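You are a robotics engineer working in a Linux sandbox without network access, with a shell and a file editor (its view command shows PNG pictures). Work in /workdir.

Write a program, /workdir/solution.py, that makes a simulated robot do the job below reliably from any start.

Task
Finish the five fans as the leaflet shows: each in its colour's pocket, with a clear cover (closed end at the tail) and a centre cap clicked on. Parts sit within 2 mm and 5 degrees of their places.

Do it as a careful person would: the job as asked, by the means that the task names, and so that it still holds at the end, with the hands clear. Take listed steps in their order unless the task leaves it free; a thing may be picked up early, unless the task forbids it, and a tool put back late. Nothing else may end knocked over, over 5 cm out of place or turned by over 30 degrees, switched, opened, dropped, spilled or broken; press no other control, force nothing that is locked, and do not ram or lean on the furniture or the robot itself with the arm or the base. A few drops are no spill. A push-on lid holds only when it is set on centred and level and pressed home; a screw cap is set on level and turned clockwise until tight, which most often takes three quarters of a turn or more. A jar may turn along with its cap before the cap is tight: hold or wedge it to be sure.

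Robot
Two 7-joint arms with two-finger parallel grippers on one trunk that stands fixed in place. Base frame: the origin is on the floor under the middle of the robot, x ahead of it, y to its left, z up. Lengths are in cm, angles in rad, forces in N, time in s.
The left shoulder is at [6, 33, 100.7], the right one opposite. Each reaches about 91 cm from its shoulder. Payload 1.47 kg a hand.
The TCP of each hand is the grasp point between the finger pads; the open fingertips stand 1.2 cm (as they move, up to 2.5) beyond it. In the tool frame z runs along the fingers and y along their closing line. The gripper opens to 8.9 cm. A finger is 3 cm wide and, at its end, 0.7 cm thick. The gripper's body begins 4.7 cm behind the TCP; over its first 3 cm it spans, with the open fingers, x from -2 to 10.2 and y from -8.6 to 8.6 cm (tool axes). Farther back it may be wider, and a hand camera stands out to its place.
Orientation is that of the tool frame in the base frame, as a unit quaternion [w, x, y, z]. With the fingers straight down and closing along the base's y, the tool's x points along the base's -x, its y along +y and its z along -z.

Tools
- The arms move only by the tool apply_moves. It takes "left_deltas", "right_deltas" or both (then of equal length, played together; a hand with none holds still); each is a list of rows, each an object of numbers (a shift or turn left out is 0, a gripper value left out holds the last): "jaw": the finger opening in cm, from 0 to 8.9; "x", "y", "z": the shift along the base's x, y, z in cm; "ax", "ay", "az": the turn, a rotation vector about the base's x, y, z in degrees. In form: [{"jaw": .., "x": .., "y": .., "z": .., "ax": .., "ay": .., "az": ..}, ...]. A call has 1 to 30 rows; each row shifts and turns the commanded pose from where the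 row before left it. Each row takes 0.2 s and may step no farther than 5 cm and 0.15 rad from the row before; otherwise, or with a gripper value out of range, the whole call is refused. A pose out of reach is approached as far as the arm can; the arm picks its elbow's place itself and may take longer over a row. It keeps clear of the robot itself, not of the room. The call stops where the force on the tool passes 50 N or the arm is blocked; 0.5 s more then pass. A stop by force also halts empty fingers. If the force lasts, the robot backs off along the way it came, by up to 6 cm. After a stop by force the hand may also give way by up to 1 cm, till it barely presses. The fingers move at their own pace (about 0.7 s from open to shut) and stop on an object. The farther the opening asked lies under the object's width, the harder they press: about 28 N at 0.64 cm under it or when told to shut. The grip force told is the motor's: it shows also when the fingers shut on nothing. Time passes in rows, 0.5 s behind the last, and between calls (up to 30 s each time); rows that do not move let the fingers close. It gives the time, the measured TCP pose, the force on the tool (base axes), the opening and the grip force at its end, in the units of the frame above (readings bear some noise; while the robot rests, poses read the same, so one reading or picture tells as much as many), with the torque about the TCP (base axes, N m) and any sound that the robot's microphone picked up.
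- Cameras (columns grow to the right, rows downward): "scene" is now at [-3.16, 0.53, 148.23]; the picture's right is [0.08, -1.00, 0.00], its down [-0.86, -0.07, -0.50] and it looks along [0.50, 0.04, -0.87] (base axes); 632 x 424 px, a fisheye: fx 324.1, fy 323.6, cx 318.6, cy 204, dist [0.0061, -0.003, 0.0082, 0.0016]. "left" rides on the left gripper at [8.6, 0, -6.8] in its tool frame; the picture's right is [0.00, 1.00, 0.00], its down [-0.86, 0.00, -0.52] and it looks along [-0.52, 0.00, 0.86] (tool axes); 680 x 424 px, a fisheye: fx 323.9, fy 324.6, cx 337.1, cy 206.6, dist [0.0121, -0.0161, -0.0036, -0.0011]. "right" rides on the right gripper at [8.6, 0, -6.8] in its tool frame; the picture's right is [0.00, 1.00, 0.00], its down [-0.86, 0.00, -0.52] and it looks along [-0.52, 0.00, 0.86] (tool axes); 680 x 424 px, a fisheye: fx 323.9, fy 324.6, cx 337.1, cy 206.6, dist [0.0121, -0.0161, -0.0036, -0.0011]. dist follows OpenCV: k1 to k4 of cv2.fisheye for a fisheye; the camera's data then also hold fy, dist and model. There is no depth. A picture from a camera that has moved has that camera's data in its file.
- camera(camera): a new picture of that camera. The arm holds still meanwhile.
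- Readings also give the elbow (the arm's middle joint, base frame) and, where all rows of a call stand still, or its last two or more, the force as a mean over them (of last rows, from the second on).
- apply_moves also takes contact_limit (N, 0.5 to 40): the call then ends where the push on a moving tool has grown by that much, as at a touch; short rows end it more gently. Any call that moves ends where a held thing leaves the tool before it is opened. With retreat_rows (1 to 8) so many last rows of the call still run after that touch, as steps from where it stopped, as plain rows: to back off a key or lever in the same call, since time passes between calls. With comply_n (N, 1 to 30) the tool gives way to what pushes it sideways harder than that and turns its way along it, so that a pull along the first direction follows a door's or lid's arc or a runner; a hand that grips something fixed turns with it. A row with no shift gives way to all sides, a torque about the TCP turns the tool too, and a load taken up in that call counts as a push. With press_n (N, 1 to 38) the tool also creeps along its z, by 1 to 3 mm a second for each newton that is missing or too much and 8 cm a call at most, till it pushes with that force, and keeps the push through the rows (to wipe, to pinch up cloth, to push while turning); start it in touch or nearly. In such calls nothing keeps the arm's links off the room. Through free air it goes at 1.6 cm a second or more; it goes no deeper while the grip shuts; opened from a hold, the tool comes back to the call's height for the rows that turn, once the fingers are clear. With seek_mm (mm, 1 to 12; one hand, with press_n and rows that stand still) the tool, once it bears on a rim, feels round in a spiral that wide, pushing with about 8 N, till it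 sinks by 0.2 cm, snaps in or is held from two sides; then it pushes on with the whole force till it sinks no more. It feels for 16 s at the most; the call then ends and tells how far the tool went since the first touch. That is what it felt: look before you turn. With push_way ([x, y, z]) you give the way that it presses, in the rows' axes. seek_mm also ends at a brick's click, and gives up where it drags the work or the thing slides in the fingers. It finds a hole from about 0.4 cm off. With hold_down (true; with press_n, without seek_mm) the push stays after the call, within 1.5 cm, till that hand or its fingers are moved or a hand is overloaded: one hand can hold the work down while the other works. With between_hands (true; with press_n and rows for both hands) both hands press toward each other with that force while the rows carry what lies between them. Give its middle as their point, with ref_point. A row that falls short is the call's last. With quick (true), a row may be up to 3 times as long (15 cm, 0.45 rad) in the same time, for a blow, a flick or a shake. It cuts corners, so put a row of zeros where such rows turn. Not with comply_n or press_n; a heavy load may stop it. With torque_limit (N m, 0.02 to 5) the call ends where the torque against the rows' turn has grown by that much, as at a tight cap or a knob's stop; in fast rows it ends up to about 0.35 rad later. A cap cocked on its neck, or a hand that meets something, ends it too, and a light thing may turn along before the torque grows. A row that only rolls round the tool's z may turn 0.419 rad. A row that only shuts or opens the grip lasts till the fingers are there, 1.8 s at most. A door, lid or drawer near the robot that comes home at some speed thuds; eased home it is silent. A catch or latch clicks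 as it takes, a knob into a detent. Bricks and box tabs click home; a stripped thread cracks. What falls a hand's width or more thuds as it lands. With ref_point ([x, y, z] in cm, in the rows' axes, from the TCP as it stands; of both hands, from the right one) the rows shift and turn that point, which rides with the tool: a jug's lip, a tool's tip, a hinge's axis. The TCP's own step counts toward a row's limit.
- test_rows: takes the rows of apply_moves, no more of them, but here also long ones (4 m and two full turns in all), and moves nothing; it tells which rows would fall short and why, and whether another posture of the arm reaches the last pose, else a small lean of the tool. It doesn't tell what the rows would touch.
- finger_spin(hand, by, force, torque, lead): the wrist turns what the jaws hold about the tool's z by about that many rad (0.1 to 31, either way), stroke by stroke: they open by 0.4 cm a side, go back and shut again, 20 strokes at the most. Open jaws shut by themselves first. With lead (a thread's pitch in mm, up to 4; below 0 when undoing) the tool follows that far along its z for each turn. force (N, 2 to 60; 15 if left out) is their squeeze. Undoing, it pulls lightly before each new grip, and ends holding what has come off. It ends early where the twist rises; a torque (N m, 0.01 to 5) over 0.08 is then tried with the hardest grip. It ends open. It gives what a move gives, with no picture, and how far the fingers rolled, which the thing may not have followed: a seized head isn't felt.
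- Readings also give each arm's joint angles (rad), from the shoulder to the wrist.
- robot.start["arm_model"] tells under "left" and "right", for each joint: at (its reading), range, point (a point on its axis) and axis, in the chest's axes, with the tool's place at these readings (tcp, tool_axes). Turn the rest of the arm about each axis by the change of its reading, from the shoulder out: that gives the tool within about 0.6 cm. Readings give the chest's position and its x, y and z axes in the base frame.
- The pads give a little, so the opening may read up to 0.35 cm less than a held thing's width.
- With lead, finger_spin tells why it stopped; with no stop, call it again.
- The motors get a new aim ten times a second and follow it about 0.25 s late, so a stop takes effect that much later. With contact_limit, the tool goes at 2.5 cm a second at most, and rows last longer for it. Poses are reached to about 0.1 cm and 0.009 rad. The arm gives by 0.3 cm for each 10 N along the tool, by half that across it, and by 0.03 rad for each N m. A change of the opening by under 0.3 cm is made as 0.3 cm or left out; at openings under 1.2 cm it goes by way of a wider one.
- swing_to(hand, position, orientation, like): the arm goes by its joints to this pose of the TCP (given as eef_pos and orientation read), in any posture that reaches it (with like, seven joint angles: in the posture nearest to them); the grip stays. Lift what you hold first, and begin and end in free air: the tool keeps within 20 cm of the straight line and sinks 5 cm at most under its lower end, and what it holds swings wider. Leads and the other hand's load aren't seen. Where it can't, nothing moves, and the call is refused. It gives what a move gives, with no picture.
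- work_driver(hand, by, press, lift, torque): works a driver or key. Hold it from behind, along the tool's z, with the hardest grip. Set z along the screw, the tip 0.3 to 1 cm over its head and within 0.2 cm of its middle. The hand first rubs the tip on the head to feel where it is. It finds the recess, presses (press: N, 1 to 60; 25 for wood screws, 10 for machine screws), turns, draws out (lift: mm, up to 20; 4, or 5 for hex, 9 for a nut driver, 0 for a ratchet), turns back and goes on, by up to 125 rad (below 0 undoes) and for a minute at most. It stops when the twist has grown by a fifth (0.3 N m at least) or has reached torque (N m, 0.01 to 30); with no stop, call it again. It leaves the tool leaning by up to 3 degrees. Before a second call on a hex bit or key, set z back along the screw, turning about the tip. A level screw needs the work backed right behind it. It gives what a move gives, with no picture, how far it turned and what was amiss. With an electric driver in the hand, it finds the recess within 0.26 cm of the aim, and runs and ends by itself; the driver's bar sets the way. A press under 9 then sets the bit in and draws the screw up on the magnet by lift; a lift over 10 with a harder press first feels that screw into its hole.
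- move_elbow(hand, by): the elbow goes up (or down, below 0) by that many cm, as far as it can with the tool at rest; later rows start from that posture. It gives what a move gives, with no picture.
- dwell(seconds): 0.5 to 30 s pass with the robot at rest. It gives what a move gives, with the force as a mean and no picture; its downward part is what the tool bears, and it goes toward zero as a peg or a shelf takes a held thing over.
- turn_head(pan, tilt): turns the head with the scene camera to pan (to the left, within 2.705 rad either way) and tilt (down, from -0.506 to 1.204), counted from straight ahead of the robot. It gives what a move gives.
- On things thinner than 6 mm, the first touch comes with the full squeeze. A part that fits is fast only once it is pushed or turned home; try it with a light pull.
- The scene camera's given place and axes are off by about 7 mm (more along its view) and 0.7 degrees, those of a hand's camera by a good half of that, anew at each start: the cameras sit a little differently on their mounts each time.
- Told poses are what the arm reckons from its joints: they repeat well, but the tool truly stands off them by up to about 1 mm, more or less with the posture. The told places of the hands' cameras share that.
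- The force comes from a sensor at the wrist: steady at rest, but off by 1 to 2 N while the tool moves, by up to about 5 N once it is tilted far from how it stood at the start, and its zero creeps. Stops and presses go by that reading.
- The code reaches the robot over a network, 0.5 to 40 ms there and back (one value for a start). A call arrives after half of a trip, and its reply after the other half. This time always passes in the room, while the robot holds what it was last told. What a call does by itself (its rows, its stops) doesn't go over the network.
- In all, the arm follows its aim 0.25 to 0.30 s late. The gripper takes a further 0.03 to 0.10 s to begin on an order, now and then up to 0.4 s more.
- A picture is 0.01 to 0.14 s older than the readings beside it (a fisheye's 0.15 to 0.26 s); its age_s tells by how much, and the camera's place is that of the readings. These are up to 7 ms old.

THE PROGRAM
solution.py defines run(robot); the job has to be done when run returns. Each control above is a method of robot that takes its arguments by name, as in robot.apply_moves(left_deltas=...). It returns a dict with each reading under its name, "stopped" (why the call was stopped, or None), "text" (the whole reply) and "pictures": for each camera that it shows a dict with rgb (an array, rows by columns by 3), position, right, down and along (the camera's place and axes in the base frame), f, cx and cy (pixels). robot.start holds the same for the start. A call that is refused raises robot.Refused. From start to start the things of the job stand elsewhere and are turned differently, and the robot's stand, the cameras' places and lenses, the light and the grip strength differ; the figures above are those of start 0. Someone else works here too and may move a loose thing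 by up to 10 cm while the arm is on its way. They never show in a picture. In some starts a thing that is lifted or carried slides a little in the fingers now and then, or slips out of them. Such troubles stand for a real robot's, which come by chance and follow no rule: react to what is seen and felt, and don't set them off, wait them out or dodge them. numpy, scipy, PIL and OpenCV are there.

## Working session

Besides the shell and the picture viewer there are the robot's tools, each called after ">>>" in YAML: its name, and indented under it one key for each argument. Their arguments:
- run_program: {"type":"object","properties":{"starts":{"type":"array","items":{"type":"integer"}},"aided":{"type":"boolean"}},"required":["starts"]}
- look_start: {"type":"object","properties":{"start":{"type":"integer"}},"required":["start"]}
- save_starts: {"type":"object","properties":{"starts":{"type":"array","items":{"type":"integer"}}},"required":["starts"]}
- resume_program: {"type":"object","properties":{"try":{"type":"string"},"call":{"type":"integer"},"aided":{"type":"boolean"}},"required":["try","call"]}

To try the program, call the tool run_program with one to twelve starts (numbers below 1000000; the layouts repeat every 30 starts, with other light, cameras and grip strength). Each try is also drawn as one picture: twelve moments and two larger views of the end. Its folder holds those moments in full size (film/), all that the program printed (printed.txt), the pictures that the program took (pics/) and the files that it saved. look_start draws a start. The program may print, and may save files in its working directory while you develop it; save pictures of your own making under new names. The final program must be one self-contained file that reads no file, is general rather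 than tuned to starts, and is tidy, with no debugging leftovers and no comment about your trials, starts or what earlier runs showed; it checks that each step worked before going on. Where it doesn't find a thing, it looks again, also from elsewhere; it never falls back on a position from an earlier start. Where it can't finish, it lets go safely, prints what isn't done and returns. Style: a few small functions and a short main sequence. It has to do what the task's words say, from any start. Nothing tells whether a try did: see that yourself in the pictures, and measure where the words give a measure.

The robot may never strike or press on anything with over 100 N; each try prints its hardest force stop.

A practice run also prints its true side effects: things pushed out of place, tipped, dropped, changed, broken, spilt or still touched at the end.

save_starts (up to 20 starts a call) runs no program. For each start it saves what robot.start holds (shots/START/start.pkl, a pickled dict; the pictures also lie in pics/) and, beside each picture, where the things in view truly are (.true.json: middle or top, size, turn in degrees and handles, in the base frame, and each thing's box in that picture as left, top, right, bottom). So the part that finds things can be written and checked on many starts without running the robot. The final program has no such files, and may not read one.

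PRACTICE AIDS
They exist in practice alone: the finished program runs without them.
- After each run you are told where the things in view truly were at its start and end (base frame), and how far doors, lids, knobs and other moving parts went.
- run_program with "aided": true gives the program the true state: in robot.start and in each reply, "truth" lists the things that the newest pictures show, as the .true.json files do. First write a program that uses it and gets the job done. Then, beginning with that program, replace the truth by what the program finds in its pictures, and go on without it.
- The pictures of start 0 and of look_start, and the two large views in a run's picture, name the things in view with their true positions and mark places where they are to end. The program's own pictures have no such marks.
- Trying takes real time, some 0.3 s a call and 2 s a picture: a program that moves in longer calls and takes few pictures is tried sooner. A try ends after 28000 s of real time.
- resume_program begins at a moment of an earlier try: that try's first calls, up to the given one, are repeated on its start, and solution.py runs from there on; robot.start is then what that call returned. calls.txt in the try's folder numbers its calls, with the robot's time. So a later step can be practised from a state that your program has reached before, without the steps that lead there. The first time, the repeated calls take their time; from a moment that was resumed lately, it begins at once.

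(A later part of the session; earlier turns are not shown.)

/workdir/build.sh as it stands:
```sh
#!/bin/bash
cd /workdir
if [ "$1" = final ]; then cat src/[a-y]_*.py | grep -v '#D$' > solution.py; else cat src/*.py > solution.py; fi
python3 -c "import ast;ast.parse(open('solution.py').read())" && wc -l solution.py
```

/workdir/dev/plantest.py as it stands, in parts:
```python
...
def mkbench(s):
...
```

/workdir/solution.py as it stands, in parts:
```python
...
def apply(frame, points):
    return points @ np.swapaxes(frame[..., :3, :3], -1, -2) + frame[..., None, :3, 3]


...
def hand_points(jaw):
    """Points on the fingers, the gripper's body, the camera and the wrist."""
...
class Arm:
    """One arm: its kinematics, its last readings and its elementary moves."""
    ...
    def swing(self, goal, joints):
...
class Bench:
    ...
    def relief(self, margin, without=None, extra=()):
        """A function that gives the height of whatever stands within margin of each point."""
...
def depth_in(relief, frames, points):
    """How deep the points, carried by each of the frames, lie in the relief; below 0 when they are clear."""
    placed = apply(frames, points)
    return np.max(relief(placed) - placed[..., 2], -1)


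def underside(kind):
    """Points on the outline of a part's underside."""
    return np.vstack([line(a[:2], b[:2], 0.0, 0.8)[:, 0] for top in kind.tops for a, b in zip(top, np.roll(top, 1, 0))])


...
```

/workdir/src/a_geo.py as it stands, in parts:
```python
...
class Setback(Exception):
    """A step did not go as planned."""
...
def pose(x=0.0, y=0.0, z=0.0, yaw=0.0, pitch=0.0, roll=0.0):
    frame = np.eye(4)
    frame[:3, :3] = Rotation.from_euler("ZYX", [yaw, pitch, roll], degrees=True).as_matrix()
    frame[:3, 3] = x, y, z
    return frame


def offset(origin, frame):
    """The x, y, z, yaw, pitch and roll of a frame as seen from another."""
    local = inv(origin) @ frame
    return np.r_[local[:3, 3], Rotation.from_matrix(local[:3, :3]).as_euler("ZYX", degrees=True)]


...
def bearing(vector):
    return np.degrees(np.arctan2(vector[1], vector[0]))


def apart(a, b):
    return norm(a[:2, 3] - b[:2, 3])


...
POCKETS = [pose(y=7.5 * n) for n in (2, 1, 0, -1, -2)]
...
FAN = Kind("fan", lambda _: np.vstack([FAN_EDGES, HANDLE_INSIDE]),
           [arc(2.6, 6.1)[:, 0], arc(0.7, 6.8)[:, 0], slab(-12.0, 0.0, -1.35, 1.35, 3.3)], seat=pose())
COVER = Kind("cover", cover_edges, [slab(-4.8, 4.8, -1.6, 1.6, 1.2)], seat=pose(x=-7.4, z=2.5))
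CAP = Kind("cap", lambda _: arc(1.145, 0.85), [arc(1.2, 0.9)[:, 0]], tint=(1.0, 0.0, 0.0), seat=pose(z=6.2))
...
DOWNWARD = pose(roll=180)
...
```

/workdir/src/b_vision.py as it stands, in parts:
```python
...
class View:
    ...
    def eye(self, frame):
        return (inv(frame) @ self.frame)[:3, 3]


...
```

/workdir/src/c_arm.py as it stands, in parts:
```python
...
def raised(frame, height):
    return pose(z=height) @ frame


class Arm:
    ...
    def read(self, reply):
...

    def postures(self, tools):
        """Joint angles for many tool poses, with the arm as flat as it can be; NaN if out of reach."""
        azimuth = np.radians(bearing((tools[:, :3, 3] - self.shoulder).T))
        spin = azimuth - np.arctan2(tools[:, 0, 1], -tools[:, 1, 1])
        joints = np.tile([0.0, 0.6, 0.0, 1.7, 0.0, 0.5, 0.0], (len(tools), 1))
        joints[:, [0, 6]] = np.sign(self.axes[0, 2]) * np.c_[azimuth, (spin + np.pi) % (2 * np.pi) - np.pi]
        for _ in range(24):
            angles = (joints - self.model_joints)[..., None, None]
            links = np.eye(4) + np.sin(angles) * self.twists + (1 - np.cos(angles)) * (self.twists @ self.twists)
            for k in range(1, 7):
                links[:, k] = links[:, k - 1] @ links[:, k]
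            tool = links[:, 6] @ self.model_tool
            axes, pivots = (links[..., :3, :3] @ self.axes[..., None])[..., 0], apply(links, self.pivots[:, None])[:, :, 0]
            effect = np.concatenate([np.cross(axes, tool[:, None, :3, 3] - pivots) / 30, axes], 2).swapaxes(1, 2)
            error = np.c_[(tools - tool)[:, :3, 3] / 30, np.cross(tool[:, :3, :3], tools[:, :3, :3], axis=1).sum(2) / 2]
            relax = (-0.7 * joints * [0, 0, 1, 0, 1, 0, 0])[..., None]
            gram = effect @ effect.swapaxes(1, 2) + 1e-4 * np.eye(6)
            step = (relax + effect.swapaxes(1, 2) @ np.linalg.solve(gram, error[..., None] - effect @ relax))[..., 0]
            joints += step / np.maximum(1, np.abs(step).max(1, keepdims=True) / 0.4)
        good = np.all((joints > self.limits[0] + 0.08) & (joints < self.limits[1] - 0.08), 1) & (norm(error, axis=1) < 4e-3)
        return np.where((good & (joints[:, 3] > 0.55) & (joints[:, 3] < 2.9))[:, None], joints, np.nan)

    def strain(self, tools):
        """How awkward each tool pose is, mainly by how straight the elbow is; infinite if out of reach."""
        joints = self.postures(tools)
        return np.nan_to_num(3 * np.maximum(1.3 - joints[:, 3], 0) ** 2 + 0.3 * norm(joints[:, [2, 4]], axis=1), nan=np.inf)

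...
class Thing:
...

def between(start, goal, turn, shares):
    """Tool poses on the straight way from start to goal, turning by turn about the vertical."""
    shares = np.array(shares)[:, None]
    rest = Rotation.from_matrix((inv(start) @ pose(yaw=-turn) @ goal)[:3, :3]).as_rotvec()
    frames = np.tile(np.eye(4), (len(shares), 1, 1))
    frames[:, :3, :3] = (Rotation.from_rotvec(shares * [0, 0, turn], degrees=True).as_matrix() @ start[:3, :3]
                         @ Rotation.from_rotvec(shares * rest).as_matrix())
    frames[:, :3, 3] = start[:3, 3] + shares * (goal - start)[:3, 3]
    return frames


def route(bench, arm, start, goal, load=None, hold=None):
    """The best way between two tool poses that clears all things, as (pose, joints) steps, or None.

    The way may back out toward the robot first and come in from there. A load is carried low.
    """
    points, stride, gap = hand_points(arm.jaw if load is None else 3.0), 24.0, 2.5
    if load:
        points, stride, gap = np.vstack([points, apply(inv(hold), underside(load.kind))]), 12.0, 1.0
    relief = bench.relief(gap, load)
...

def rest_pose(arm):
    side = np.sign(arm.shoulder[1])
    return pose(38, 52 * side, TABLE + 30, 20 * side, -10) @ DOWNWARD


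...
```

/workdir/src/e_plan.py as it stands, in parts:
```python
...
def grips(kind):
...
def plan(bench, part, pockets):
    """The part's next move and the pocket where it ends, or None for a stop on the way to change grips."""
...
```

View /workdir/runs/014_start0/film.png

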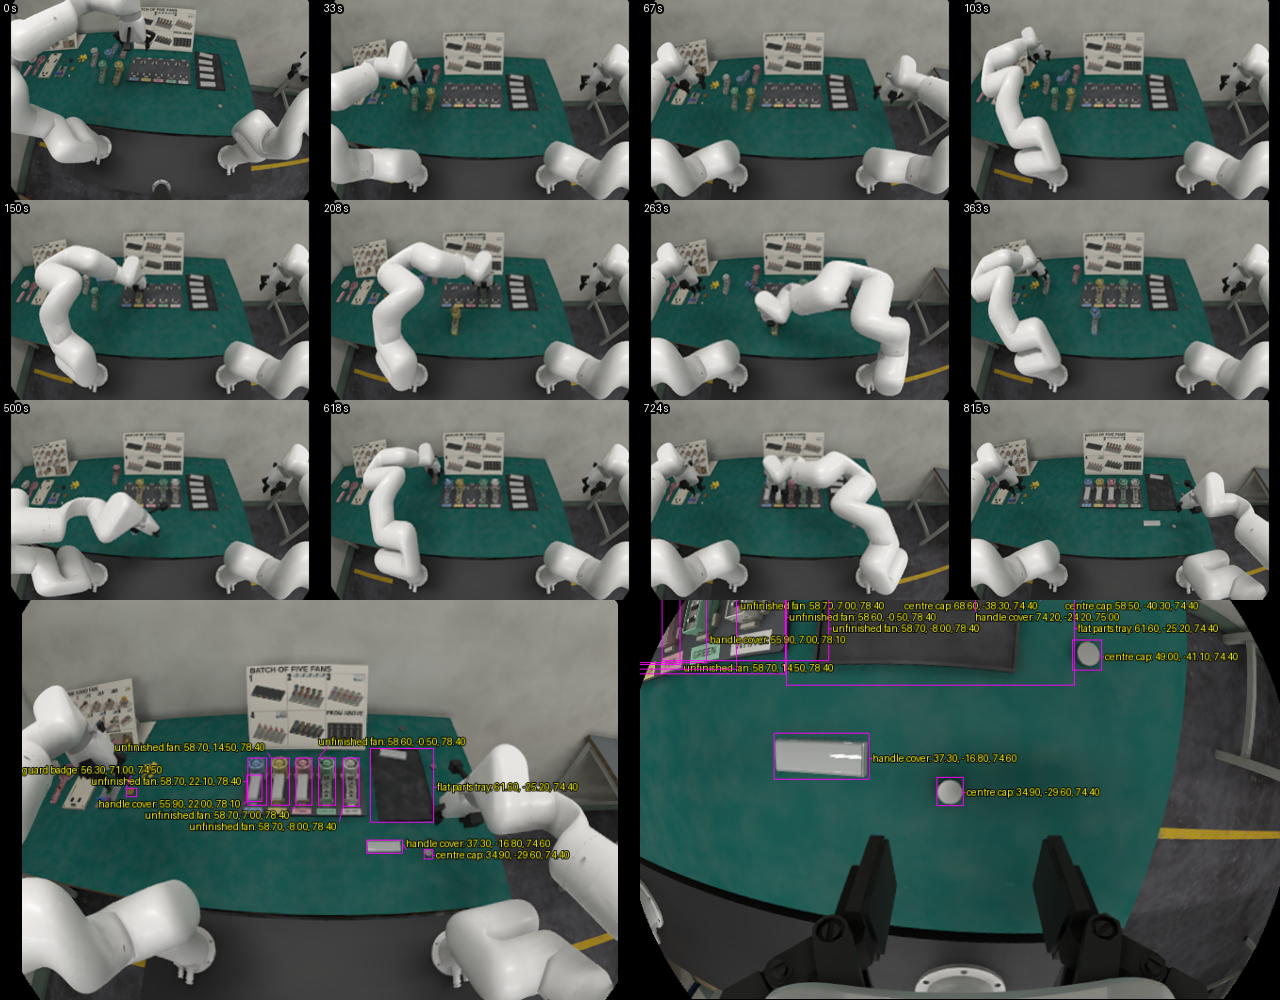

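```bash
cd /workdir && cut -c1-220 runs/014_start0/notes.txt | grep -v "no clear way\|truth \[\]" | sed -n '171,260p'; sed -n '600,640p' runs/014_start0/calls.txt | cut -c1-260
```

```text
[570 722] press 18 False [55.61, 14.59, 80.65]
[571 724]    >> apply_moves None ['heard: snap']
[571 724] press 28 True [55.57, 14.57, 80.53]
[573 727] PLACED cover [56.06, 14.51, 77.59, -0.08, 0.03, -0.32] true [-1.66, -0.22, 2.01, 0.08] tilt 1
[573 727] PLAN cover 2 right [61.41, -23.16, 74.4, 90.8] -> [55.87, 7.03, 77.51, -0.15] [-0.39, 0.0, 2.99, 0.0, -10.0, -0.0]
[580 735] refit 0.88 cover [0.01, -0.02, 0.01, 0.45, -0.04, 0.0] true [0.05, 0.13, -0.01, -0.24]
[581 737] down -0.11
[583 738] refit 0.95 cover [0.0, 0.02, 0.03, -0.13, -0.05, 0.0] true [0.05, 0.11, -0.03, -0.12]
[584 739] down 0.01
[585 740] closed 3.28 0.05 -0.01
[594 752] refit 1.00 cover [0.11, -0.03, 0.07, 0.0, -1.04, 0.02] true [-0.15, 0.08, -0.17, 0.1] tilt 3
[594 752] refit 0.47 fan [0.14, -0.07, -0.05, -0.05, -0.0, 0.0] true [-0.11, 0.06, 0.04, 0.2]
[596 758] lower [0, 0] 0.05 [0.07, -0.04, 0.29, 0.09, -0.08, 0.03]
[597 760] level 0.21 [-0.34, 0.01, 0.31, -0.27, 0.24, -0.17]
[599 764] press 18 False [55.62, 7.08, 80.63]
[600 765]    >> apply_moves None ['heard: snap']
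[600 765] press 28 True [55.58, 7.05, 80.48]
[602 768] PLACED cover [56.07, 7.01, 77.54, -0.22, 0.24, 0.04] true [-1.78, 0.08, 2.05, 0.22] tilt 3
[602 768] PLAN cover 3 right [67.4, -23.16, 74.4, 85.99] -> [55.88, -0.44, 77.52, 0.23] [-0.29, 0.0, 3.18, 0.0, -30.0, -0.0]
[609 777] refit 0.71 cover [-0.04, -0.01, 0.02, 0.4, -0.0, 0.01] true [0.09, 0.11, -0.01, -0.36]
[610 779] down -0.05
[612 780] refit 0.94 cover [-0.02, -0.01, 0.05, -0.27, -0.0, -0.0] true [0.11, 0.12, -0.06, -0.09]
[613 781] down 0.08
[614 782] closed 3.28 0.02 -0.08
[618 788]    >> swing_to stopped (right hand): the force on the tool passed its limit at 58 N (the readings are from after the stop); the commanded pose is now the measured one []
[618 788] SETBACK the right arm was held up on its way
[624 797] SETBACK there is no place to look from
[626 799] SETBACK there is no place to look from
[637 811] found 1.00 cover [37.44, -16.76, 74.01, 89.82, -0.02, -1.08] true [-0.04, 0.14, -0.01, 0.18]
[637 811] found 1.00 cap [35.03, -29.6, 74.01, 0.05, 0.01, -0.02] true [-0.13, -0.0, -0.06]
[637 811] PLAN cover 3 left [37.44, -16.76, 74.01, 89.82] -> [55.88, -0.44, 77.52, 0.23] [-0.39, 0.0, 2.99, 0.0, -10.0, -0.0]
[638 815] Traceback (most recent call last):
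  File "solution.py", line 1005, in run
    try: _run(_Spy(robot))
         ~~~~^^^^^^^^^^^^^
  File "solution.py", line 964, in run
    travel(bench, arm, rest_pose(arm))
    ~~~~~~^^^^^^^^^^^^^^^^^^^^^^^^^^^^
  File "solution.py", line 495, in travel

[638 815] cpu 53.36
600 765.4 s apply_moves
601 767.2 s apply_moves
602 768.1 s apply_moves
603 769.9 s swing_to
604 772.0 s swing_to
605 774.3 s swing_to
606 775.3 s swing_to
607 776.1 s apply_moves
608 777.1 s dwell
609 777.2 s camera
610 779.2 s apply_moves
611 780.2 s dwell
612 780.2 s camera
613 781.0 s apply_moves
614 782.0 s apply_moves
615 783.0 s swing_to
616 785.0 s swing_to
617 786.2 s swing_to
618 787.9 s swing_to
619 789.6 s swing_to
620 790.7 s swing_to
621 792.4 s swing_to
622 795.2 s apply_moves
623 796.2 s apply_moves
624 797.2 s apply_moves
625 798.3 s apply_moves
626 799.3 s apply_moves
627 800.3 s apply_moves
628 801.3 s apply_moves
629 804.4 s swing_to
630 805.4 s dwell
631 805.5 s camera
632 806.8 s swing_to
633 807.8 s dwell
634 807.8 s camera
635 810.1 s swing_to
636 811.1 s dwell
637 811.2 s camera
638 814.7 s swing_to
```

```bash
cd /workdir && ls runs/014_start0 runs/014_start0/film && head -c 600 runs/014_start0/printed.txt; cat > dev/r1.py <<'E'
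import sys; sys.path.insert(0,'dev'); sys.argv=sys.argv[:1]
exec(open('dev/plantest.py').read().split("if __name__")[0])
b=mkbench(0)
for p in range(5): b.placed[FAN,p]=Thing(FAN,b.fixture@POCKETS[p])
b.loose=[t for t in b.loose if t.kind is not FAN and not (t.kind is COVER and t.pose[0,3]<65)]
part=min([t for t in b.loose if t.kind is COVER],key=lambda t:t.pose[0,3])
m,pk=plan(b,part,[3,4]); print(m.arm.name,pk)
st=route(b,m.arm,m.source@m.grip.hold,m.target@pose(x=-1.5,z=2.2)@m.grip.hold,part,m.grip.hold)
print(m.arm.postures((m.source@m.grip.hold)[None]))
for T,q in st: print(offset(np.eye(4),T@DOWNWARD),q)
E
python3 dev/r1.py
```

```text
runs/014_start0:
calls.txt
dbg.pkl
film
film.png
notes.txt
pics
printed.txt
solution.py

runs/014_start0/film:
00_0s.png
01_33s.png
02_67s.png
03_103s.png
04_150s.png
05_208s.png
06_263s.png
07_363s.png
08_500s.png
09_618s.png
10_724s.png
11_815s.png
Setback: the fan does not go in.
Setback: the part slipped out of the fingers.
Setback: the fan does not go in.
Setback: the fan does not go in.
Setback: the right arm was held up on its way.
Setback: there is no place to look from.
Setback: there is no place to look from.
Setback: the right arm has no clear way.
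Setback: the right arm has no clear way.
Setback: the right arm has no clear way.
Setback: the right arm has no clear way.
Setback: the right arm has no clear way.
Setback: the right arm has no clear way.
Setback: the right arm has no clear way.
Setback: the right arm has no clear wayright 3
[[ 0.01  0.73  0.12  1.6   0.13  0.8  -1.49]]
[ 67.27 -23.49  78.39  86.   -10.    -0.  ] [ 0.01  0.71  0.12  1.6   0.13  0.82 -1.49]
[ 55.79 -23.49  78.89  86.   -10.    -0.  ] [ 0.01  0.38  0.13  2.13  0.21  0.61 -1.54]
[ 44.3  -23.49  78.99  86.   -10.    -0.  ] [ 0.14  0.08  0.06  2.55  0.35  0.49 -1.61]
[ 47.54 -15.83  82.29  57.33 -10.    -0.  ] [ 0.32  0.1   0.04  2.43  0.22  0.48 -0.82]
[ 50.77  -8.16  82.29  28.67 -10.    -0.  ] [ 0.51  0.25 -0.    2.23 -0.    0.48  0.01]
[ 54.01  -0.5   82.69  -0.   -10.    -0.  ] [ 0.69  0.45 -0.08  1.91 -0.11  0.64  0.71]
```

```bash
cd /workdir && cat >> dev/r1.py <<'E'
print()
g=[g for g in grips(COVER) if g.fine][3]
st=route(b,m.arm,m.source@g.hold,m.target@pose(x=-1.5,z=2.2)@g.hold,part,g.hold)
print(m.arm.postures((m.source@g.hold)[None]))
for T,q in st: print(offset(np.eye(4),T@DOWNWARD),q)
print(m.arm.pivots, m.arm.axes, m.arm.model_joints)
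E
python3 dev/r1.py | tail -n +9
```

```text
[[-0.29  0.78  0.37  1.63  0.38  0.79 -1.79]]
[ 67.28 -23.39  78.58  86.   -30.    -0.  ] [-0.28  0.76  0.36  1.63  0.39  0.8  -1.79]
[ 55.79 -23.39  79.08  86.   -30.    -0.  ] [-0.33  0.43  0.37  2.13  0.63  0.66 -2.  ]
[ 44.3  -23.39  79.18  86.   -30.    -0.  ] [-0.06  0.12  0.12  2.52  0.93  0.65 -2.24]
[ 47.57 -15.76  82.48  57.33 -30.    -0.  ] [ 0.3   0.06  0.08  2.53  1.21  0.31 -1.75]
[ 50.84  -8.13  82.48  28.67 -30.    -0.  ] [ 0.53  0.22 -0.02  2.51  0.   -0.11  0.01]
[ 54.11  -0.5   82.88  -0.   -30.    -0.  ] [ 1.23  0.45 -0.62  2.16 -0.37  0.22  1.06]
[[  5.98 -33.01 100.71]
 [  5.98 -33.01 100.71]
 [  1.25 -26.9  128.97]
 [  4.92 -30.4  130.34]
 [ 30.08 -54.79 132.67]
 [ 30.08 -54.79 132.67]
 [ 35.49 -60.13 122.97]] [[ 0.    0.    1.  ]
 [ 0.79  0.61  0.  ]
 [-0.16  0.21  0.96]
 [ 0.7   0.72 -0.04]
 [ 0.7  -0.69 -0.16]
 [ 0.7   0.71 -0.  ]
 [ 0.   -0.   -1.  ]] [-0.91 -0.27  0.15  1.99  0.04  1.41  2.36]
```

```bash
cd /workdir && cat >> dev/r1.py <<'E'
a=m.arm
def fk(joints):
    angles=(joints-a.model_joints)[...,None,None]
    links=np.eye(4)+np.sin(angles)*a.twists+(1-np.cos(angles))*(a.twists@a.twists)
    for k in range(1,7): links[:,k]=links[:,k-1]@links[:,k]
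    return links[:,6]@a.model_tool, links
pts=np.vstack([hand_points(3.0),apply(inv(g.hold),underside(COVER))]); rel=b.relief(0.0,part)
for (T0,q0),(T1,q1) in zip(st,st[1:]):
    s=np.linspace(0,1,7)[:,None]; F,L=fk(q0+s*(q1-q0))
    print(F[:,2,3].round(1),depth_in(rel,F,pts).round(1), norm(F[:,:3,3]-(T0[:3,3]+s*(T1-T0)[:3,3]),axis=1).max().round(1))
E
python3 dev/r1.py | tail -n 5; cat > /tmp/x.py <<'E'
import numpy as np
np.set_printoptions(precision=2, suppress=True, linewidth=200)
def run(robot):
    s=robot.start
    for k in s:
        if k.startswith('right') or k=='text': print(k,s[k])
    robot.camera(camera='scene'); robot.camera(camera='right')
E
cp /tmp/x.py solution.py
```

```text
[78.6 78.9 79.1 79.2 79.3 79.2 79.1] [-1.  -1.3 -1.5 -1.6 -1.6 -1.6 -1.5] 0.7
[79.1 79.  78.9 79.  79.  79.1 79.2] [-1.5 -1.4 -1.3 -1.3 -1.2 -1.  -1.1] 0.2
[79.2 79.6 80.1 80.7 81.2 81.9 82.5] [-1.1 -2.  -2.  -2.5 -3.1 -3.6 -4.3] 0.6
[82.5 81.9 81.8 81.8 82.  82.3 82.5] [-4.3 -3.4 -3.  -3.  -2.5 -0.5 -1. ] 3.2
[82.5 81.9 81.4 81.2 81.3 81.8 82.9] [-1.  -0.2  0.1  0.6  0.5 -0.1 -1.4] 1.6
```

>>> resume_program:
  try: "014_start0"
  call: 618
  aided: true

```text
start 0: the program ran to its end; ended at 788 s after 2 calls; force stops 1, the hardest at 58 N; side effects: cv tray is still touched; cv cover is still touched; picture: runs/015_start0/film.png
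truly, at the start (base frame, cm): unfinished fan middle [72.3, 42.5, 77.4], turned 78.0 degrees; unfinished fan middle [51.7, 32.7, 77.4], turned -90.0 degrees; unfinished fan middle [74.1, 33.6, 77.4], turned -90.0 degrees; unfinished fan middle [52.1, 43.6, 77.4], turned -81.0 degrees; unfinished fan middle [65.2, 54.7, 77.4], turned -79.0 degrees; handle cover middle [49.3, -23.1, 75.0], turned 3.0 degrees; centre cap middle [34.9, -29.6, 74.4], turned 51.0 degrees; handle cover middle [55.3, -23.1, 75.0], turned -2.0 degrees; centre cap middle [49.0, -41.1, 74.4], turned -68.0 degrees; handle cover middle [61.3, -23.1, 75.0], turned 1.0 degrees; centre cap middle [58.5, -40.3, 74.4], turned -146.0 degrees; handle cover middle [67.3, -23.1, 75.0], turned -4.0 degrees; centre cap middle [68.6, -38.3, 74.4], turned 66.0 degrees; handle cover middle [74.0, -24.2, 75.0], turned 169.0 degrees; centre cap middle [89.1, -30.0, 74.4], turned -25.0 degrees
truly, at the end (base frame, cm): unfinished fan middle [58.7, 22.1, 78.4], turned -90.0 degrees; unfinished fan middle [58.7, 14.5, 78.4], turned -90.0 degrees; unfinished fan middle [58.7, 7.0, 78.4], turned -90.0 degrees; unfinished fan middle [58.6, -0.5, 78.4], turned -90.0 degrees; unfinished fan middle [58.7, -8.0, 78.4], turned -90.0 degrees; handle cover middle [55.9, 22.0, 78.1], turned -90.0 degrees; centre cap middle [34.9, -29.6, 74.4], turned 51.0 degrees; handle cover middle [55.9, 14.5, 78.1], turned -90.0 degrees; centre cap middle [49.0, -41.1, 74.4], turned -68.0 degrees; handle cover middle [55.9, 7.0, 78.1], turned -90.0 degrees; centre cap middle [58.5, -40.3, 74.4], turned -146.0 degrees; handle cover middle [43.8, -24.1, 75.4], turned -11.0 degrees; centre cap middle [68.6, -38.3, 74.4], turned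 66.0 degrees; handle cover middle [74.2, -24.2, 75.0], turned 169.0 degrees; centre cap middle [89.1, -30.0, 74.4], turned -25.0 degrees; flat parts tray middle [61.6, -25.2, 74.4], turned -90.0 degrees
text time: 787.9
left_eef_pos: [38.03, 51.88, 103.95]
left_orientation: [-0.014, 0.981, 0.171, 0.087]
left_force: [0.7, -0.2, -0.4]
left_wrist_torque: [0.05, 0.1, -0.03]
left_width: 3.93
left_finger_force: 0.1
left_joint angles: [-0.525, -0.506, -0.024, 2.354, 0.028, 1.121, -0.213]
left_elbow: [-2.41, 28.32, 128.89]
right_eef_pos: [43.37, -24.97, 77.15]
right_orientation: [-0.149, 0.737, 0.617, 0.233]
right_force: [-0.3, -0.1, -1.5]
right_wrist_torque: [0.11, -0.01, 0.07]
right_width: 3.25
right_finger_force: 25.3
right_joint angles: [-0.625, 0.152, 0.675, 2.618, 1.154, 0.473, -2.424]
right_elbow: [14.81, -35.29, 129.08]
chest position: [0.02, -0.03, 100.71]
chest axes: [[1.0, -0.0001, -0.0003], [0.0001, 1.0, 0.0003], [0.0003, -0.0003, 1.0]]
head pan, tilt: [0.0, 0.901]
stops so far: 1, the hardest at 58 N
stopped (right hand): the force on the tool passed its limit at 58 N (the readings are from after the stop); the commanded pose is now the measured one
right_eef_pos [43.37, -24.97, 77.15]
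right_orientation [-0.149, 0.737, 0.617, 0.233]
right_force [-0.3, -0.1, -1.5]
right_wrist_torque [0.11, -0.01, 0.07]
right_width 3.25
right_finger_force 25.3
right_joint angles [-0.625, 0.152, 0.675, 2.618, 1.154, 0.473, -2.424]
right_elbow [14.81, -35.29, 129.08]
```

```bash
cd /workdir && cat > dev/mkexp.sh <<'E'
#!/bin/bash
# usage: dev/mkexp.sh file.py : library + experiment (defines exp(robot))
cd /workdir; cat src/[a-y]_*.py $1 > /tmp/e.py; echo "run = exp" >> /tmp/e.py; cat /tmp/e.py src/z_debug.py > solution.py
python3 -c "import ast;ast.parse(open('solution.py').read())"
E
chmod +x dev/mkexp.sh; python3 - <<'E'
import pickle
s=pickle.load(open('/workdir/shots/0/start.pkl','rb'))
print(s['arm_model']['right'].keys())
E
cat > /tmp/x.py <<'E'
def exp(robot):
    print(robot.start.keys())
    a=Arm(robot,'right'); print(a.joints, offset(np.eye(4),a.tool@DOWNWARD), a.postures(a.tool[None]))
    for p in [(44.3,-23.39,89,86,-30),(47.57,-15.76,92,57.3,-30),(50.8,-8.1,92,28.7,-30),(54.1,-.5,92,0,-30),(44,-10,92,0,-30),(40,-30,92,0,-30),(40,-30,92,0,-10),(40,-20,92,60,-10),(60,-20,92,90,-10),(40,-20,92,90,-20)]:
        T=pose(*p)@DOWNWARD; q=a.postures(T[None])[0]
        if np.isnan(q[0]): print('nan'); continue
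        a.swing(T,q); print(p,q,a.joints-q)
E
dev/mkexp.sh /tmp/x.py
```

```text
dict_keys(['at', 'range', 'point', 'axis', 'slides', 'tcp', 'tool_axes'])
```

>>> resume_program:
  try: "014_start0"
  call: 617

```text
start 0: the program ran to its end; ended at 805 s after 9 calls; force stops 0; side effects: cv cover is still touched; picture: runs/016_start0/film.png
truly, at the start (base frame, cm): unfinished fan middle [72.3, 42.5, 77.4], turned 78.0 degrees; unfinished fan middle [51.7, 32.7, 77.4], turned -90.0 degrees; unfinished fan middle [74.1, 33.6, 77.4], turned -90.0 degrees; unfinished fan middle [52.1, 43.6, 77.4], turned -81.0 degrees; unfinished fan middle [65.2, 54.7, 77.4], turned -79.0 degrees; handle cover middle [49.3, -23.1, 75.0], turned 3.0 degrees; centre cap middle [34.9, -29.6, 74.4], turned 51.0 degrees; handle cover middle [55.3, -23.1, 75.0], turned -2.0 degrees; centre cap middle [49.0, -41.1, 74.4], turned -68.0 degrees; handle cover middle [61.3, -23.1, 75.0], turned 1.0 degrees; centre cap middle [58.5, -40.3, 74.4], turned -146.0 degrees; handle cover middle [67.3, -23.1, 75.0], turned -4.0 degrees; centre cap middle [68.6, -38.3, 74.4], turned 66.0 degrees; handle cover middle [74.0, -24.2, 75.0], turned 169.0 degrees; centre cap middle [89.1, -30.0, 74.4], turned -25.0 degrees
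truly, at the end (base frame, cm): unfinished fan middle [58.7, 22.1, 78.4], turned -90.0 degrees; unfinished fan middle [58.7, 14.5, 78.4], turned -90.0 degrees; unfinished fan middle [58.7, 7.0, 78.4], turned -90.0 degrees; unfinished fan middle [58.6, -0.5, 78.4], turned -90.0 degrees; unfinished fan middle [58.7, -8.0, 78.4], turned -90.0 degrees; handle cover middle [55.9, 22.0, 78.1], turned -90.0 degrees; centre cap middle [34.9, -29.6, 74.4], turned 51.0 degrees; handle cover middle [55.9, 14.5, 78.1], turned -90.0 degrees; centre cap middle [49.0, -41.1, 74.4], turned -68.0 degrees; handle cover middle [55.9, 7.0, 78.1], turned -90.0 degrees; centre cap middle [58.5, -40.3, 74.4], turned -146.0 degrees; handle cover middle [40.0, -20.1, 89.2], turned -1.0 degrees; centre cap middle [68.6, -38.3, 74.4], turned 66.0 degrees; handle cover middle [74.0, -24.2, 75.0], turned 169.0 degrees; centre cap middle [89.1, -30.0, 74.4], turned -25.0 degrees; flat parts tray middle [61.3, -25.2, 74.4], turned -90.0 degrees
dict_keys(['stopped', 'text', 'time', 'left_eef_pos', 'left_orientation', 'left_force', 'left_wrist_torque', 'left_width', 'left_finger_force', 'left_joint angles', 'left_elbow', 'right_eef_pos', 'right_orientation', 'right_force', 'right_wrist_torque', 'right_width', 'right_finger_force', 'right_joint angles', 'right_elbow', 'chest position', 'chest axes', 'head pan, tilt', 'pictures', 'arm_model'])
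[-0.03  0.1   0.1   2.55  1.    0.61 -2.33] [ 44.37 -23.5   79.28  88.19 -30.25  -3.88] [[-0.03  0.1   0.1   2.55  1.01  0.61 -2.33]]
(44.3, -23.39, 89, 86, -30) [ 0.12 -0.15 -0.11  2.5   0.69  0.87 -1.96] [-0.01 -0.    0.01  0.    0.   -0.    0.  ]
(47.57, -15.76, 92, 57.3, -30) [ 0.57 -0.21 -0.24  2.55  0.64  0.46 -1.22] [-0.01 -0.    0.01  0.   -0.    0.    0.  ]
(50.8, -8.1, 92, 28.7, -30) [ 0.5  -0.04  0.    2.47 -0.01  0.2   0.02] [-0.11 -0.    0.11  0.    0.03 -0.   -0.02]
(54.1, -0.5, 92, 0, -30) [ 0.84  0.2  -0.2   2.09 -0.59  0.5   1.13] [-0.05 -0.    0.05 -0.   -0.01  0.01  0.  ]
(44, -10, 92, 0, -30) [ 0.31 -0.25  0.29  2.59 -0.58  0.41  1.1 ] [ 0.01 -0.   -0.01  0.   -0.   -0.   -0.  ]
nan
(40, -30, 92, 0, -10) [ 0.08 -0.52  0.01  2.71 -0.02  0.77  0.11] [ 0.  0.  0. -0. -0. -0.  0.]
(40, -20, 92, 60, -10) [ 0.38 -0.39 -0.07  2.61  0.13  0.8  -0.81] [ 0.01 -0.   -0.01 -0.   -0.01  0.    0.01]
(60, -20, 92, 90, -10) [ 0.12  0.31  0.06  1.8   0.18  1.01 -1.49] [ 0. -0. -0.  0.  0. -0. -0.]
(40, -20, 92, 90, -20) [ 0.36 -0.35 -0.16  2.57  0.38  0.88 -1.6 ] [-0. -0.  0.  0.  0. -0. -0.]
```

```bash
cd /workdir && python3 - <<'E'
s=open('src/c_arm.py').read()
a=s.index('    def postures(self, tools):'); b=s.index('    def strain(self')
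s=s[:a]+'''    def links(self, joints):
        """Where each link has moved from the model's posture, for many sets of joint angles."""
        angles = (joints - self.model_joints)[..., None, None]
        links = np.eye(4) + np.sin(angles) * self.twists + (1 - np.cos(angles)) * (self.twists @ self.twists)
        for k in range(1, 7):
            links[:, k] = links[:, k - 1] @ links[:, k]
        return links

    def solve(self, tools, joints, relax=0.0):
        """Joint angles for many tool poses, starting from guesses; NaN where a pose is out of reach."""
        for _ in range(24):
            links = self.links(joints)
            tool = links[:, 6] @ self.model_tool
            axes = (links[..., :3, :3] @ self.axes[..., None])[..., 0]
            levers = tool[:, None, :3, 3] - apply(links, self.pivots[:, None])[:, :, 0]
            effect = np.concatenate([np.cross(axes, levers) / 30, axes], 2).swapaxes(1, 2)
            error = np.c_[(tools - tool)[:, :3, 3] / 30, np.cross(tool[:, :3, :3], tools[:, :3, :3], axis=1).sum(2) / 2]
            wish = (-relax * joints * [0, 0, 1, 0, 1, 0, 0])[..., None]
            gram = effect @ effect.swapaxes(1, 2) + 1e-4 * np.eye(6)
            step = (wish + effect.swapaxes(1, 2) @ np.linalg.solve(gram, error[..., None] - effect @ wish))[..., 0]
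            joints = joints + step / np.maximum(1, np.abs(step).max(1, keepdims=True) / 0.4)
        good = np.all((joints > self.limits[0]) & (joints < self.limits[1]), 1) & (norm(tools - tool, axis=(1, 2)) < 0.15)
        return np.where(good[:, None], joints, np.nan)

    def postures(self, tools):
        """The plainest postures for many tool poses, with room left to every joint limit; else NaN."""
        azimuth = np.radians(bearing((tools[:, :3, 3] - self.shoulder).T))
        spin = azimuth - np.arctan2(tools[:, 0, 1], -tools[:, 1, 1])
        joints = np.tile([0.0, 0.6, 0.0, 1.7, 0.0, 0.5, 0.0], (len(tools), 1))
        joints[:, [0, 6]] = np.sign(self.axes[0, 2]) * np.c_[azimuth, (spin + np.pi) % (2 * np.pi) - np.pi]
        joints = self.solve(tools, joints, 0.7)
        roomy = np.all((joints > self.limits[0] + 0.08) & (joints < self.limits[1] - 0.08), 1)
        return np.where((roomy & (joints[:, 3] > 0.55) & (joints[:, 3] < 2.9))[:, None], joints, np.nan)

'''+s[b:]
a=s.index('def route(bench'); b=s.index('def rest_pose')
s=s[:a]+'''def ways(bench, start, goal, points, gap, load):
    """Finely divided ways between two tool poses that keep a gap to all things, the best first.

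    A way may back out toward the robot first and come in from there. A load is carried low.
    """
    relief, found = bench.relief(gap, load), []
    short = (bearing(goal[:, 1]) - bearing(start[:, 1]) + 180) % 360 - 180
    lanes = bench.fixture[0, 3] + np.array([50, 0, -19, -26])
    for out, back, turn in product(set(np.minimum(lanes, start[0, 3])), set(np.minimum(lanes, goal[0, 3])),
                                   (short, short - np.copysign(360, short))):
        corners = [start, pose(x=out - start[0, 3]) @ start, pose(x=back - goal[0, 3]) @ goal, goal]
        way = np.concatenate([[start], *map(between, corners, corners[1:], (0, turn, 0)), [goal]])
        if load:
            way[:, 2, 3] = min(start[2, 3], goal[2, 3])
        lift = np.maximum(depth_in(relief, way, points) + gap, 0)
        lift = np.max(lift - np.maximum(np.abs(np.subtract.outer(*[np.arange(len(way))] * 2)) - 2, 0), 1)
        way[:, 2, 3] += lift
        way[[0, -1], 2, 3] = np.maximum(way[[0, -1], 2, 3], (start[2, 3], goal[2, 3]))
        cost = np.sum(1 + lift * (0.5 if load else 0.05))
        found.append((cost, np.concatenate([[start], between(start, way[0]), way, between(way[-1], goal)])))
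    return [way for _, way in sorted(found, key=lambda way: way[0])]


def swings(arm, way, joints, fits):
    """The few (pose, joints) steps of a way that are enough for the joints to keep to it."""
    shares = np.linspace(0, 1, len(way))[:, None]
    faults = fits(way, arm.links(joints[0] + shares * (joints[-1] - joints[0]))[:, 6] @ arm.model_tool)[1:-1]
    if not faults.any():
        return [(way[-1], joints[-1])]
    k = 1 + np.argmax(faults)
    return swings(arm, way[:k + 1], joints[:k + 1], fits) + swings(arm, way[k:], joints[k:], fits)


def route(bench, arm, start, goal, load=None, hold=None):
    """The best clear way that the arm can follow between two tool poses, as (pose, joints) steps, or None."""
    first, last = arm.postures(np.array([start, goal]))
    first = arm.joints if start is arm.tool else first
    points = hand_points(3.0 if load else arm.jaw)
    if load:
        points = np.vstack([points, apply(inv(hold), underside(load.kind))])
    for gap in () if np.isnan(first + last).any() else (1.0, 0.5) if load else (2.5, 1.0, 0.5):
        for way in ways(bench, start, goal, points, gap, load):
            joints = arm.solve(way, np.linspace(first, last, len(way)))
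            if np.all(np.abs(np.diff(joints, axis=0)) < 0.5):
                relief = bench.relief(gap / 2, load)

                def faults(planned, swept):
                    astray = norm(apply(planned, points) - apply(swept, points), axis=2).max(1)
                    tight = depth_in(relief, swept, points) > -gap / 2
                    return astray * (astray > np.where(tight, 0.3, 3.0 if load else 12.0))
                return swings(arm, way, joints, faults)
    return None


def travel(bench, arm, goal):
    steps = route(bench, arm, arm.tool, goal, arm.load, arm.hold)
    if steps is None:
        raise Setback(f"the {arm.name} arm has no clear way")
    for step in steps:
        arm.swing(*step)


'''+s[b:]
a=s.index('def between('); b=s.index('def ways(')
s=s[:a]+'''def between(start, goal, turn=0.0):
    """Close tool poses on the straight way from start to goal, turning by turn about the vertical."""
    rest = Rotation.from_matrix((inv(start) @ pose(yaw=-turn) @ goal)[:3, :3]).as_rotvec()
    count = int(np.ceil(max(norm((goal - start)[:3, 3]) / 1.5, abs(turn) / 5, norm(rest) / 0.09) - 1e-6))
    frames, shares = np.tile(goal, (count, 1, 1)), np.arange(1, count + 1)[:, None] / max(count, 1)
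    if count:
        frames[:, :3, :3] = (Rotation.from_rotvec(shares * [0, 0, turn], degrees=True).as_matrix() @ start[:3, :3]
                             @ Rotation.from_rotvec(shares * rest).as_matrix())
        frames[:, :3, 3] = start[:3, 3] + shares * (goal - start)[:3, 3]
    return frames


'''+s[b:]
s=s.replace('fits(way','faults_of(way').replace('joints, fits)','joints, faults_of)').replace('[:k + 1], fits)','[:k + 1], faults_of)').replace('joints[k:], fits)','joints[k:], faults_of)')
open('src/c_arm.py','w').write(s)
E
./build.sh; python3 dev/r1.py 2>&1 | head -30 | grep -v '^ \[\|^\[\['
```

```text
1039 solution.py
right 3
[ 67.27 -23.49  78.39  86.   -10.    -0.  ] [ 0.    0.71  0.13  1.6   0.12  0.82 -1.49]
[ 44.3  -23.49  78.89  86.   -10.    -0.  ] [-0.09  0.09  0.28  2.55  0.32  0.48 -1.59]
[ 48.61 -13.27  82.29  47.78 -10.    -0.  ] [ 0.29  0.15  0.13  2.38  0.12  0.46 -0.52]
[ 50.23  -9.44  82.29  33.44 -10.    -0.  ] [ 0.43  0.23  0.06  2.27  0.01  0.47 -0.11]
[ 54.01  -0.5   82.69   0.   -10.    -0.  ] [ 0.69  0.45 -0.08  1.91 -0.11  0.64  0.71]

[ 67.28 -23.39  78.58  86.   -30.    -0.  ] [-0.3   0.76  0.38  1.63  0.37  0.8  -1.78]
[ 55.79 -23.39  78.58  86.   -30.    -0.  ] [-0.47  0.47  0.52  2.14  0.53  0.62 -1.93]
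[ 44.3  -23.39  79.08  86.   -30.    -0.  ] [-0.77  0.17  0.82  2.54  0.8   0.57 -2.15]
[ 47.02 -17.03  82.48  62.11 -30.    -0.  ] [-0.89  0.11  1.22  2.56  1.03  0.3  -1.74]
[ 48.66 -13.22  82.48  47.78 -30.    -0.  ] [-0.8   0.28  1.2   2.62  0.26 -0.05 -0.78]
[ 49.75 -10.67  82.48  38.22 -30.    -0.  ] [-0.29  0.22  0.7   2.58 -0.12 -0.11 -0.19]
[ 50.29  -9.4   82.48  33.44 -30.    -0.  ] [ 0.1   0.2   0.33  2.54 -0.2  -0.11  0.03]
[ 50.84  -8.13  82.48  28.67 -30.    -0.  ] [ 0.49  0.22 -0.03  2.5  -0.24 -0.1   0.21]
[ 51.38  -6.86  82.48  23.89 -30.    -0.  ] [ 0.78  0.25 -0.29  2.46 -0.31 -0.08  0.41]
[ 52.47  -4.32  82.48  14.33 -30.    -0.  ] [ 1.09  0.33 -0.55  2.35 -0.37  0.01  0.72]
[ 54.11  -0.5   82.88   0.   -30.    -0.  ] [ 1.23  0.45 -0.62  2.16 -0.37  0.22  1.06]
```

```bash
cd /workdir && cat > dev/diag.py <<'E'
import sys; sys.path.insert(0,'dev'); A=sys.argv[1:]; sys.argv=sys.argv[:1]
exec(open('dev/plantest.py').read().split("if __name__")[0])
from collections import Counter
def gd(g):
    h=offset(np.eye(4),g.hold@DOWNWARD); sk=offset(np.eye(4),g.approach@inv(g.hold))
    return f"w{g.width} x{h[0]:.0f} y{h[3]:.0f} t{-h[4]:.0f} s{sk[3]:.0f} r{sk[5]:.0f}"
for a in A:
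    s,k,x,y=a.split(','); b=mkbench(int(s)); kind=dict(f=FAN,c=COVER,p=CAP)[k]
    part=min([t for t in b.loose if t.kind is kind],key=lambda t:apart(t.pose,pose(float(x),float(y))))
    order=[FAN,COVER,CAP]
    b.loose=[t for t in b.loose if order.index(t.kind)>order.index(kind) or (t.kind is kind and t.pose[0,3]>=part.pose[0,3])]
    if kind is not FAN:
        for p in range(5): b.placed[FAN,p]=Thing(FAN,b.fixture@POCKETS[p])
    print('==',a,'F',b.fixture[:2,3],'part',offset(np.eye(4),part.pose)[:4],'leaf',b.furniture[2].pose[:2,3],'tray',b.furniture[3].pose[:2,3])
    for arm in b.arms:
        G=grips(kind); turns=[pose(yaw=y) for y in range(0,360,15 if kind is CAP else 360)]
        prs=[(g,part.pose@t) for g in G for t in turns]; tools=np.array([f@g.approach for g,f in prs])
        r0=np.isfinite(arm.strain(tools)); r3=np.isfinite(arm.strain(raised(tools,3)))
        if not r0.any(): print(arm.name,'unreachable', apart(part.pose,pose(*arm.shoulder))); continue
        pts=np.array([g.points for g,f in prs]); dep=depth_in(b.relief(0.1,part),tools,pts)
        print(arm.name,'dist %.1f'%apart(part.pose,pose(*arm.shoulder)),'reach',r0.sum(),(r0&r3).sum(),'clear',(r0&r3&(dep<-0.08)).sum())
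        for i in sorted(np.where(r0&r3)[0],key=lambda i:(dep[i]>-0.08,prs[i][0].cost if dep[i]<-0.08 else dep[i]))[:3]:
            g=prs[i][0]; P=apply(tools[i],g.points); d=b.relief(0.1,part)(P)-P[:,2]; j=np.argmax(d)
            print('   ',gd(g),'depth %.2f'%dep[i],g.points[j],P[j],'q4 %.2f'%arm.postures(tools[i:i+1])[0,3])
E
python3 dev/diag.py 1,f,85,47 7,f,95,34 10,f,90,33 12,f,91,35 26,f,87,23 11,c,80,-35 16,c,80,-30 17,c,80,-30 3,c,87,-28 14,c,85,-22 1,p,69,-32 11,p,92,-23 13,p,89,-27
```

```text
== 1,f,85,47 F [63.3 12. ] part [85.27 47.16 74.   83.  ] leaf [85.7 12. ] tray [ 69.23 -21.97]
left dist 80.5 reach 9 9 clear 0
    w2.7 x-6 y0 t30 s-30 r0 depth 11.33 [-0.7   7.74 -7.  ] [87.8  33.1  83.67] q4 0.81
    w2.7 x-8 y0 t30 s-30 r0 depth 19.34 [-2.4  5.2 -4.5] [85.4  32.46 80.66] q4 0.84
    w2.7 x-8 y-0 t40 s-30 r0 depth 20.18 [-2.4  5.2 -4.5] [85.21 32.21 79.82] q4 1.01
right unreachable 112.7395883858928
== 7,f,95,34 F [68.3  2. ] part [ 94.82  34.37  74.   -59.  ] leaf [90.7  2. ] tray [ 66.3 -30.2]
left dist 88.8 reach 4 4 clear 4
    w2.7 x-8 y-0 t50 s30 r0 depth -1.01 [-1.5   1.35  2.54] [90.53 39.49 75.01] q4 0.60
    w2.7 x-8 y-0 t57 s30 r0 depth -1.00 [-1.5   1.35  2.54] [90.88 39.3  75.  ] q4 0.72
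    w2.7 x-10 y-0 t50 s30 r0 depth -1.01 [-1.5   1.35  2.54] [89.5  41.21 75.01] q4 0.74
right unreachable 111.47294420908582
== 10,f,90,33 F [68.3 -3. ] part [ 90.35  33.45  74.   -98.  ] leaf [90.7 -3. ] tray [ 68.56 -35.18]
left unreachable 84.35047051392965
right unreachable 107.38819749616657
== 12,f,91,35 F [68.3  2. ] part [  91.36   35.11   74.   -132.  ] leaf [90.7  2. ] tray [ 66.3 -30.2]
left unreachable 85.37452500685507
right unreachable 109.203361874506
== 26,f,87,23 F [63.3 -8. ] part [ 87.43  22.64  74.   -97.  ] leaf [85.7 -8. ] tray [ 61.3 -40.2]
left unreachable 82.09290577054585
right unreachable 98.6325987966121
== 11,c,80,-35 F [68.3  2. ] part [ 80.7 -28.3  74.4  91. ] leaf [90.7  2. ] tray [ 68.7 -30.2]
left unreachable 96.63405638283017
right dist 74.9 reach 233 232 clear 168
    w3.2 x-0 y-0 t20 s-30 r0 depth -0.22 [-1.5   1.6   2.55] [ 81.78 -29.65  74.62] q4 0.87
    w3.2 x0 y180 t20 s30 r0 depth -0.22 [-1.5   1.6   2.55] [ 78.99 -28.56  74.62] q4 0.77
    w3.2 x-0 y0 t10 s-15 r-5 depth -0.32 [-1.5  -2.3   2.55] [ 78.11 -29.12  74.72] q4 0.78
== 16,c,80,-30 F [68.3  2. ] part [ 78.3 -28.1  74.4  92. ] leaf [90.7  2. ] tray [ 66.3 -30.2]
left unreachable 94.66173996393685
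right dist 72.5 reach 365 364 clear 273
    w3.2 x0 y180 t10 s15 r0 depth -0.12 [-1.   -3.46  2.23] [ 81.32 -26.14  75.02] q4 0.74
    w3.2 x-0 y0 t10 s0 r-5 depth -0.28 [-1.5  -2.3   2.55] [ 76.04 -29.61  74.68] q4 0.94
    w3.2 x0 y180 t10 s0 r-5 depth -0.28 [-1.5   2.3   2.55] [ 75.94 -26.76  74.68] q4 0.90
== 17,c,80,-30 F [68.3 -3. ] part [ 78.3 -33.1  74.4  92. ] leaf [90.7 -3. ] tray [ 66.3 -35.2]
left unreachable 97.97585518891887
right dist 72.3 reach 385 369 clear 277
    w3.2 x0 y180 t10 s15 r0 depth -0.12 [-1.   -3.46  2.23] [ 81.32 -31.14  75.02] q4 0.82
    w3.2 x-0 y0 t10 s0 r-5 depth -0.28 [-1.5  -2.3   2.55] [ 76.04 -34.61  74.68] q4 0.92
    w3.2 x0 y180 t10 s0 r-5 depth -0.28 [-1.5   2.3   2.55] [ 75.94 -31.76  74.68] q4 0.96
== 3,c,87,-28 F [68.3  2. ] part [ 87.  -27.5  74.   84. ] leaf [90.7  2. ] tray [ 66.3 -30.2]
left unreachable 101.0781692998048
right dist 81.2 reach 54 54 clear 50
    w3.2 x-1 y-0 t50 s-30 r0 depth -0.22 [-1.5   1.6   2.55] [ 88.35 -28.36  74.22] q4 0.76
    w3.2 x-1 y-0 t57 s-30 r0 depth -0.22 [-1.5   1.6   2.55] [ 88.44 -28.24  74.22] q4 0.82
    w3.2 x-3 y-0 t50 s-30 r0 depth -0.22 [-1.5   1.6   2.55] [ 88.14 -30.35  74.22] q4 0.75
== 14,c,85,-22 F [63.3  7. ] part [ 85.  -21.9  74.   77. ] leaf [85.7  7. ] tray [ 61.3 -25.2]
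left unreachable 96.19115140697714
right dist 79.8 reach 99 99 clear 97
    w3.2 x-1 y-0 t40 s-15 r0 depth -0.22 [-1.5  -1.6   2.55] [ 83.54 -21.23  74.22] q4 0.64
    w3.2 x-1 y-0 t50 s-15 r0 depth -0.22 [-1.5   1.6   2.55] [ 86.46 -22.57  74.22] q4 0.81
    w3.2 x-3 y-0 t40 s-15 r0 depth -0.22 [-1.5  -1.6   2.55] [ 83.09 -23.18  74.22] q4 0.72
== 1,p,69,-32 F [63.3 12. ] part [ 69.2  -31.6   73.95 110.  ] leaf [85.7 12. ] tray [ 69.23 -21.97]
left unreachable 90.38948547812407
right dist 63.2 reach 129 129 clear 0
    w2.4 x-1 y-0 t50 s0 r0 depth 0.04 [-1.5   1.2   1.44] [ 67.94 -30.94  74.87] q4 1.32
    w2.4 x0 y0 t-0 s0 r0 depth 0.24 [-1.5  -1.2   2.54] [ 67.6  -30.54  74.16] q4 1.48
    w2.4 x-0 y0 t10 s-0 r-0 depth 0.24 [-1.5   1.2   2.54] [ 70.76 -30.66  74.16] q4 1.16
== 11,p,92,-23 F [68.3  2. ] part [ 92.   -23.1   73.95 114.  ] leaf [90.7  2. ] tray [ 68.7 -30.2]
left unreachable 102.68232648805733
right dist 86.6 reach 7 7 clear 0
    w2.4 x-1 y-0 t57 s0 r0 depth 4.98 [ 0.7  -6.78 -4.84] [ 84.88 -18.85  80.02] q4 0.85
    w2.4 x-1 y-0 t50 s0 r0 depth 7.68 [ 0.7  -6.24 -4.42] [ 85.96 -18.96  80.32] q4 0.75
    w2.4 x-1 y-0 t57 s0 r0 depth 11.74 [ 2.4 -5.2 -4.5] [ 87.66 -18.52  81.26] q4 0.89
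== 13,p,89,-27 F [63.3 -3. ] part [ 89.2  -27.3   73.95  70.  ] leaf [85.7 -3. ] tray [ 61.3 -35.2]
left unreachable 102.75355546646549
right dist 83.4 reach 19 19 clear 0
    w2.4 x-1 y-0 t57 s0 r0 depth 15.29 [ 1.5  -2.6   2.47] [ 88.9  -24.16  76.71] q4 0.96
    w2.4 x-1 y-0 t50 s0 r0 depth 16.33 [ 2.4 -5.2 -4.5] [ 84.46 -23.77  81.67] q4 1.09
    w2.4 x-1 y-0 t57 s0 r0 depth 17.11 [ 1.   -3.2   1.37] [ 88.39 -24.15  76.89] q4 1.15
```

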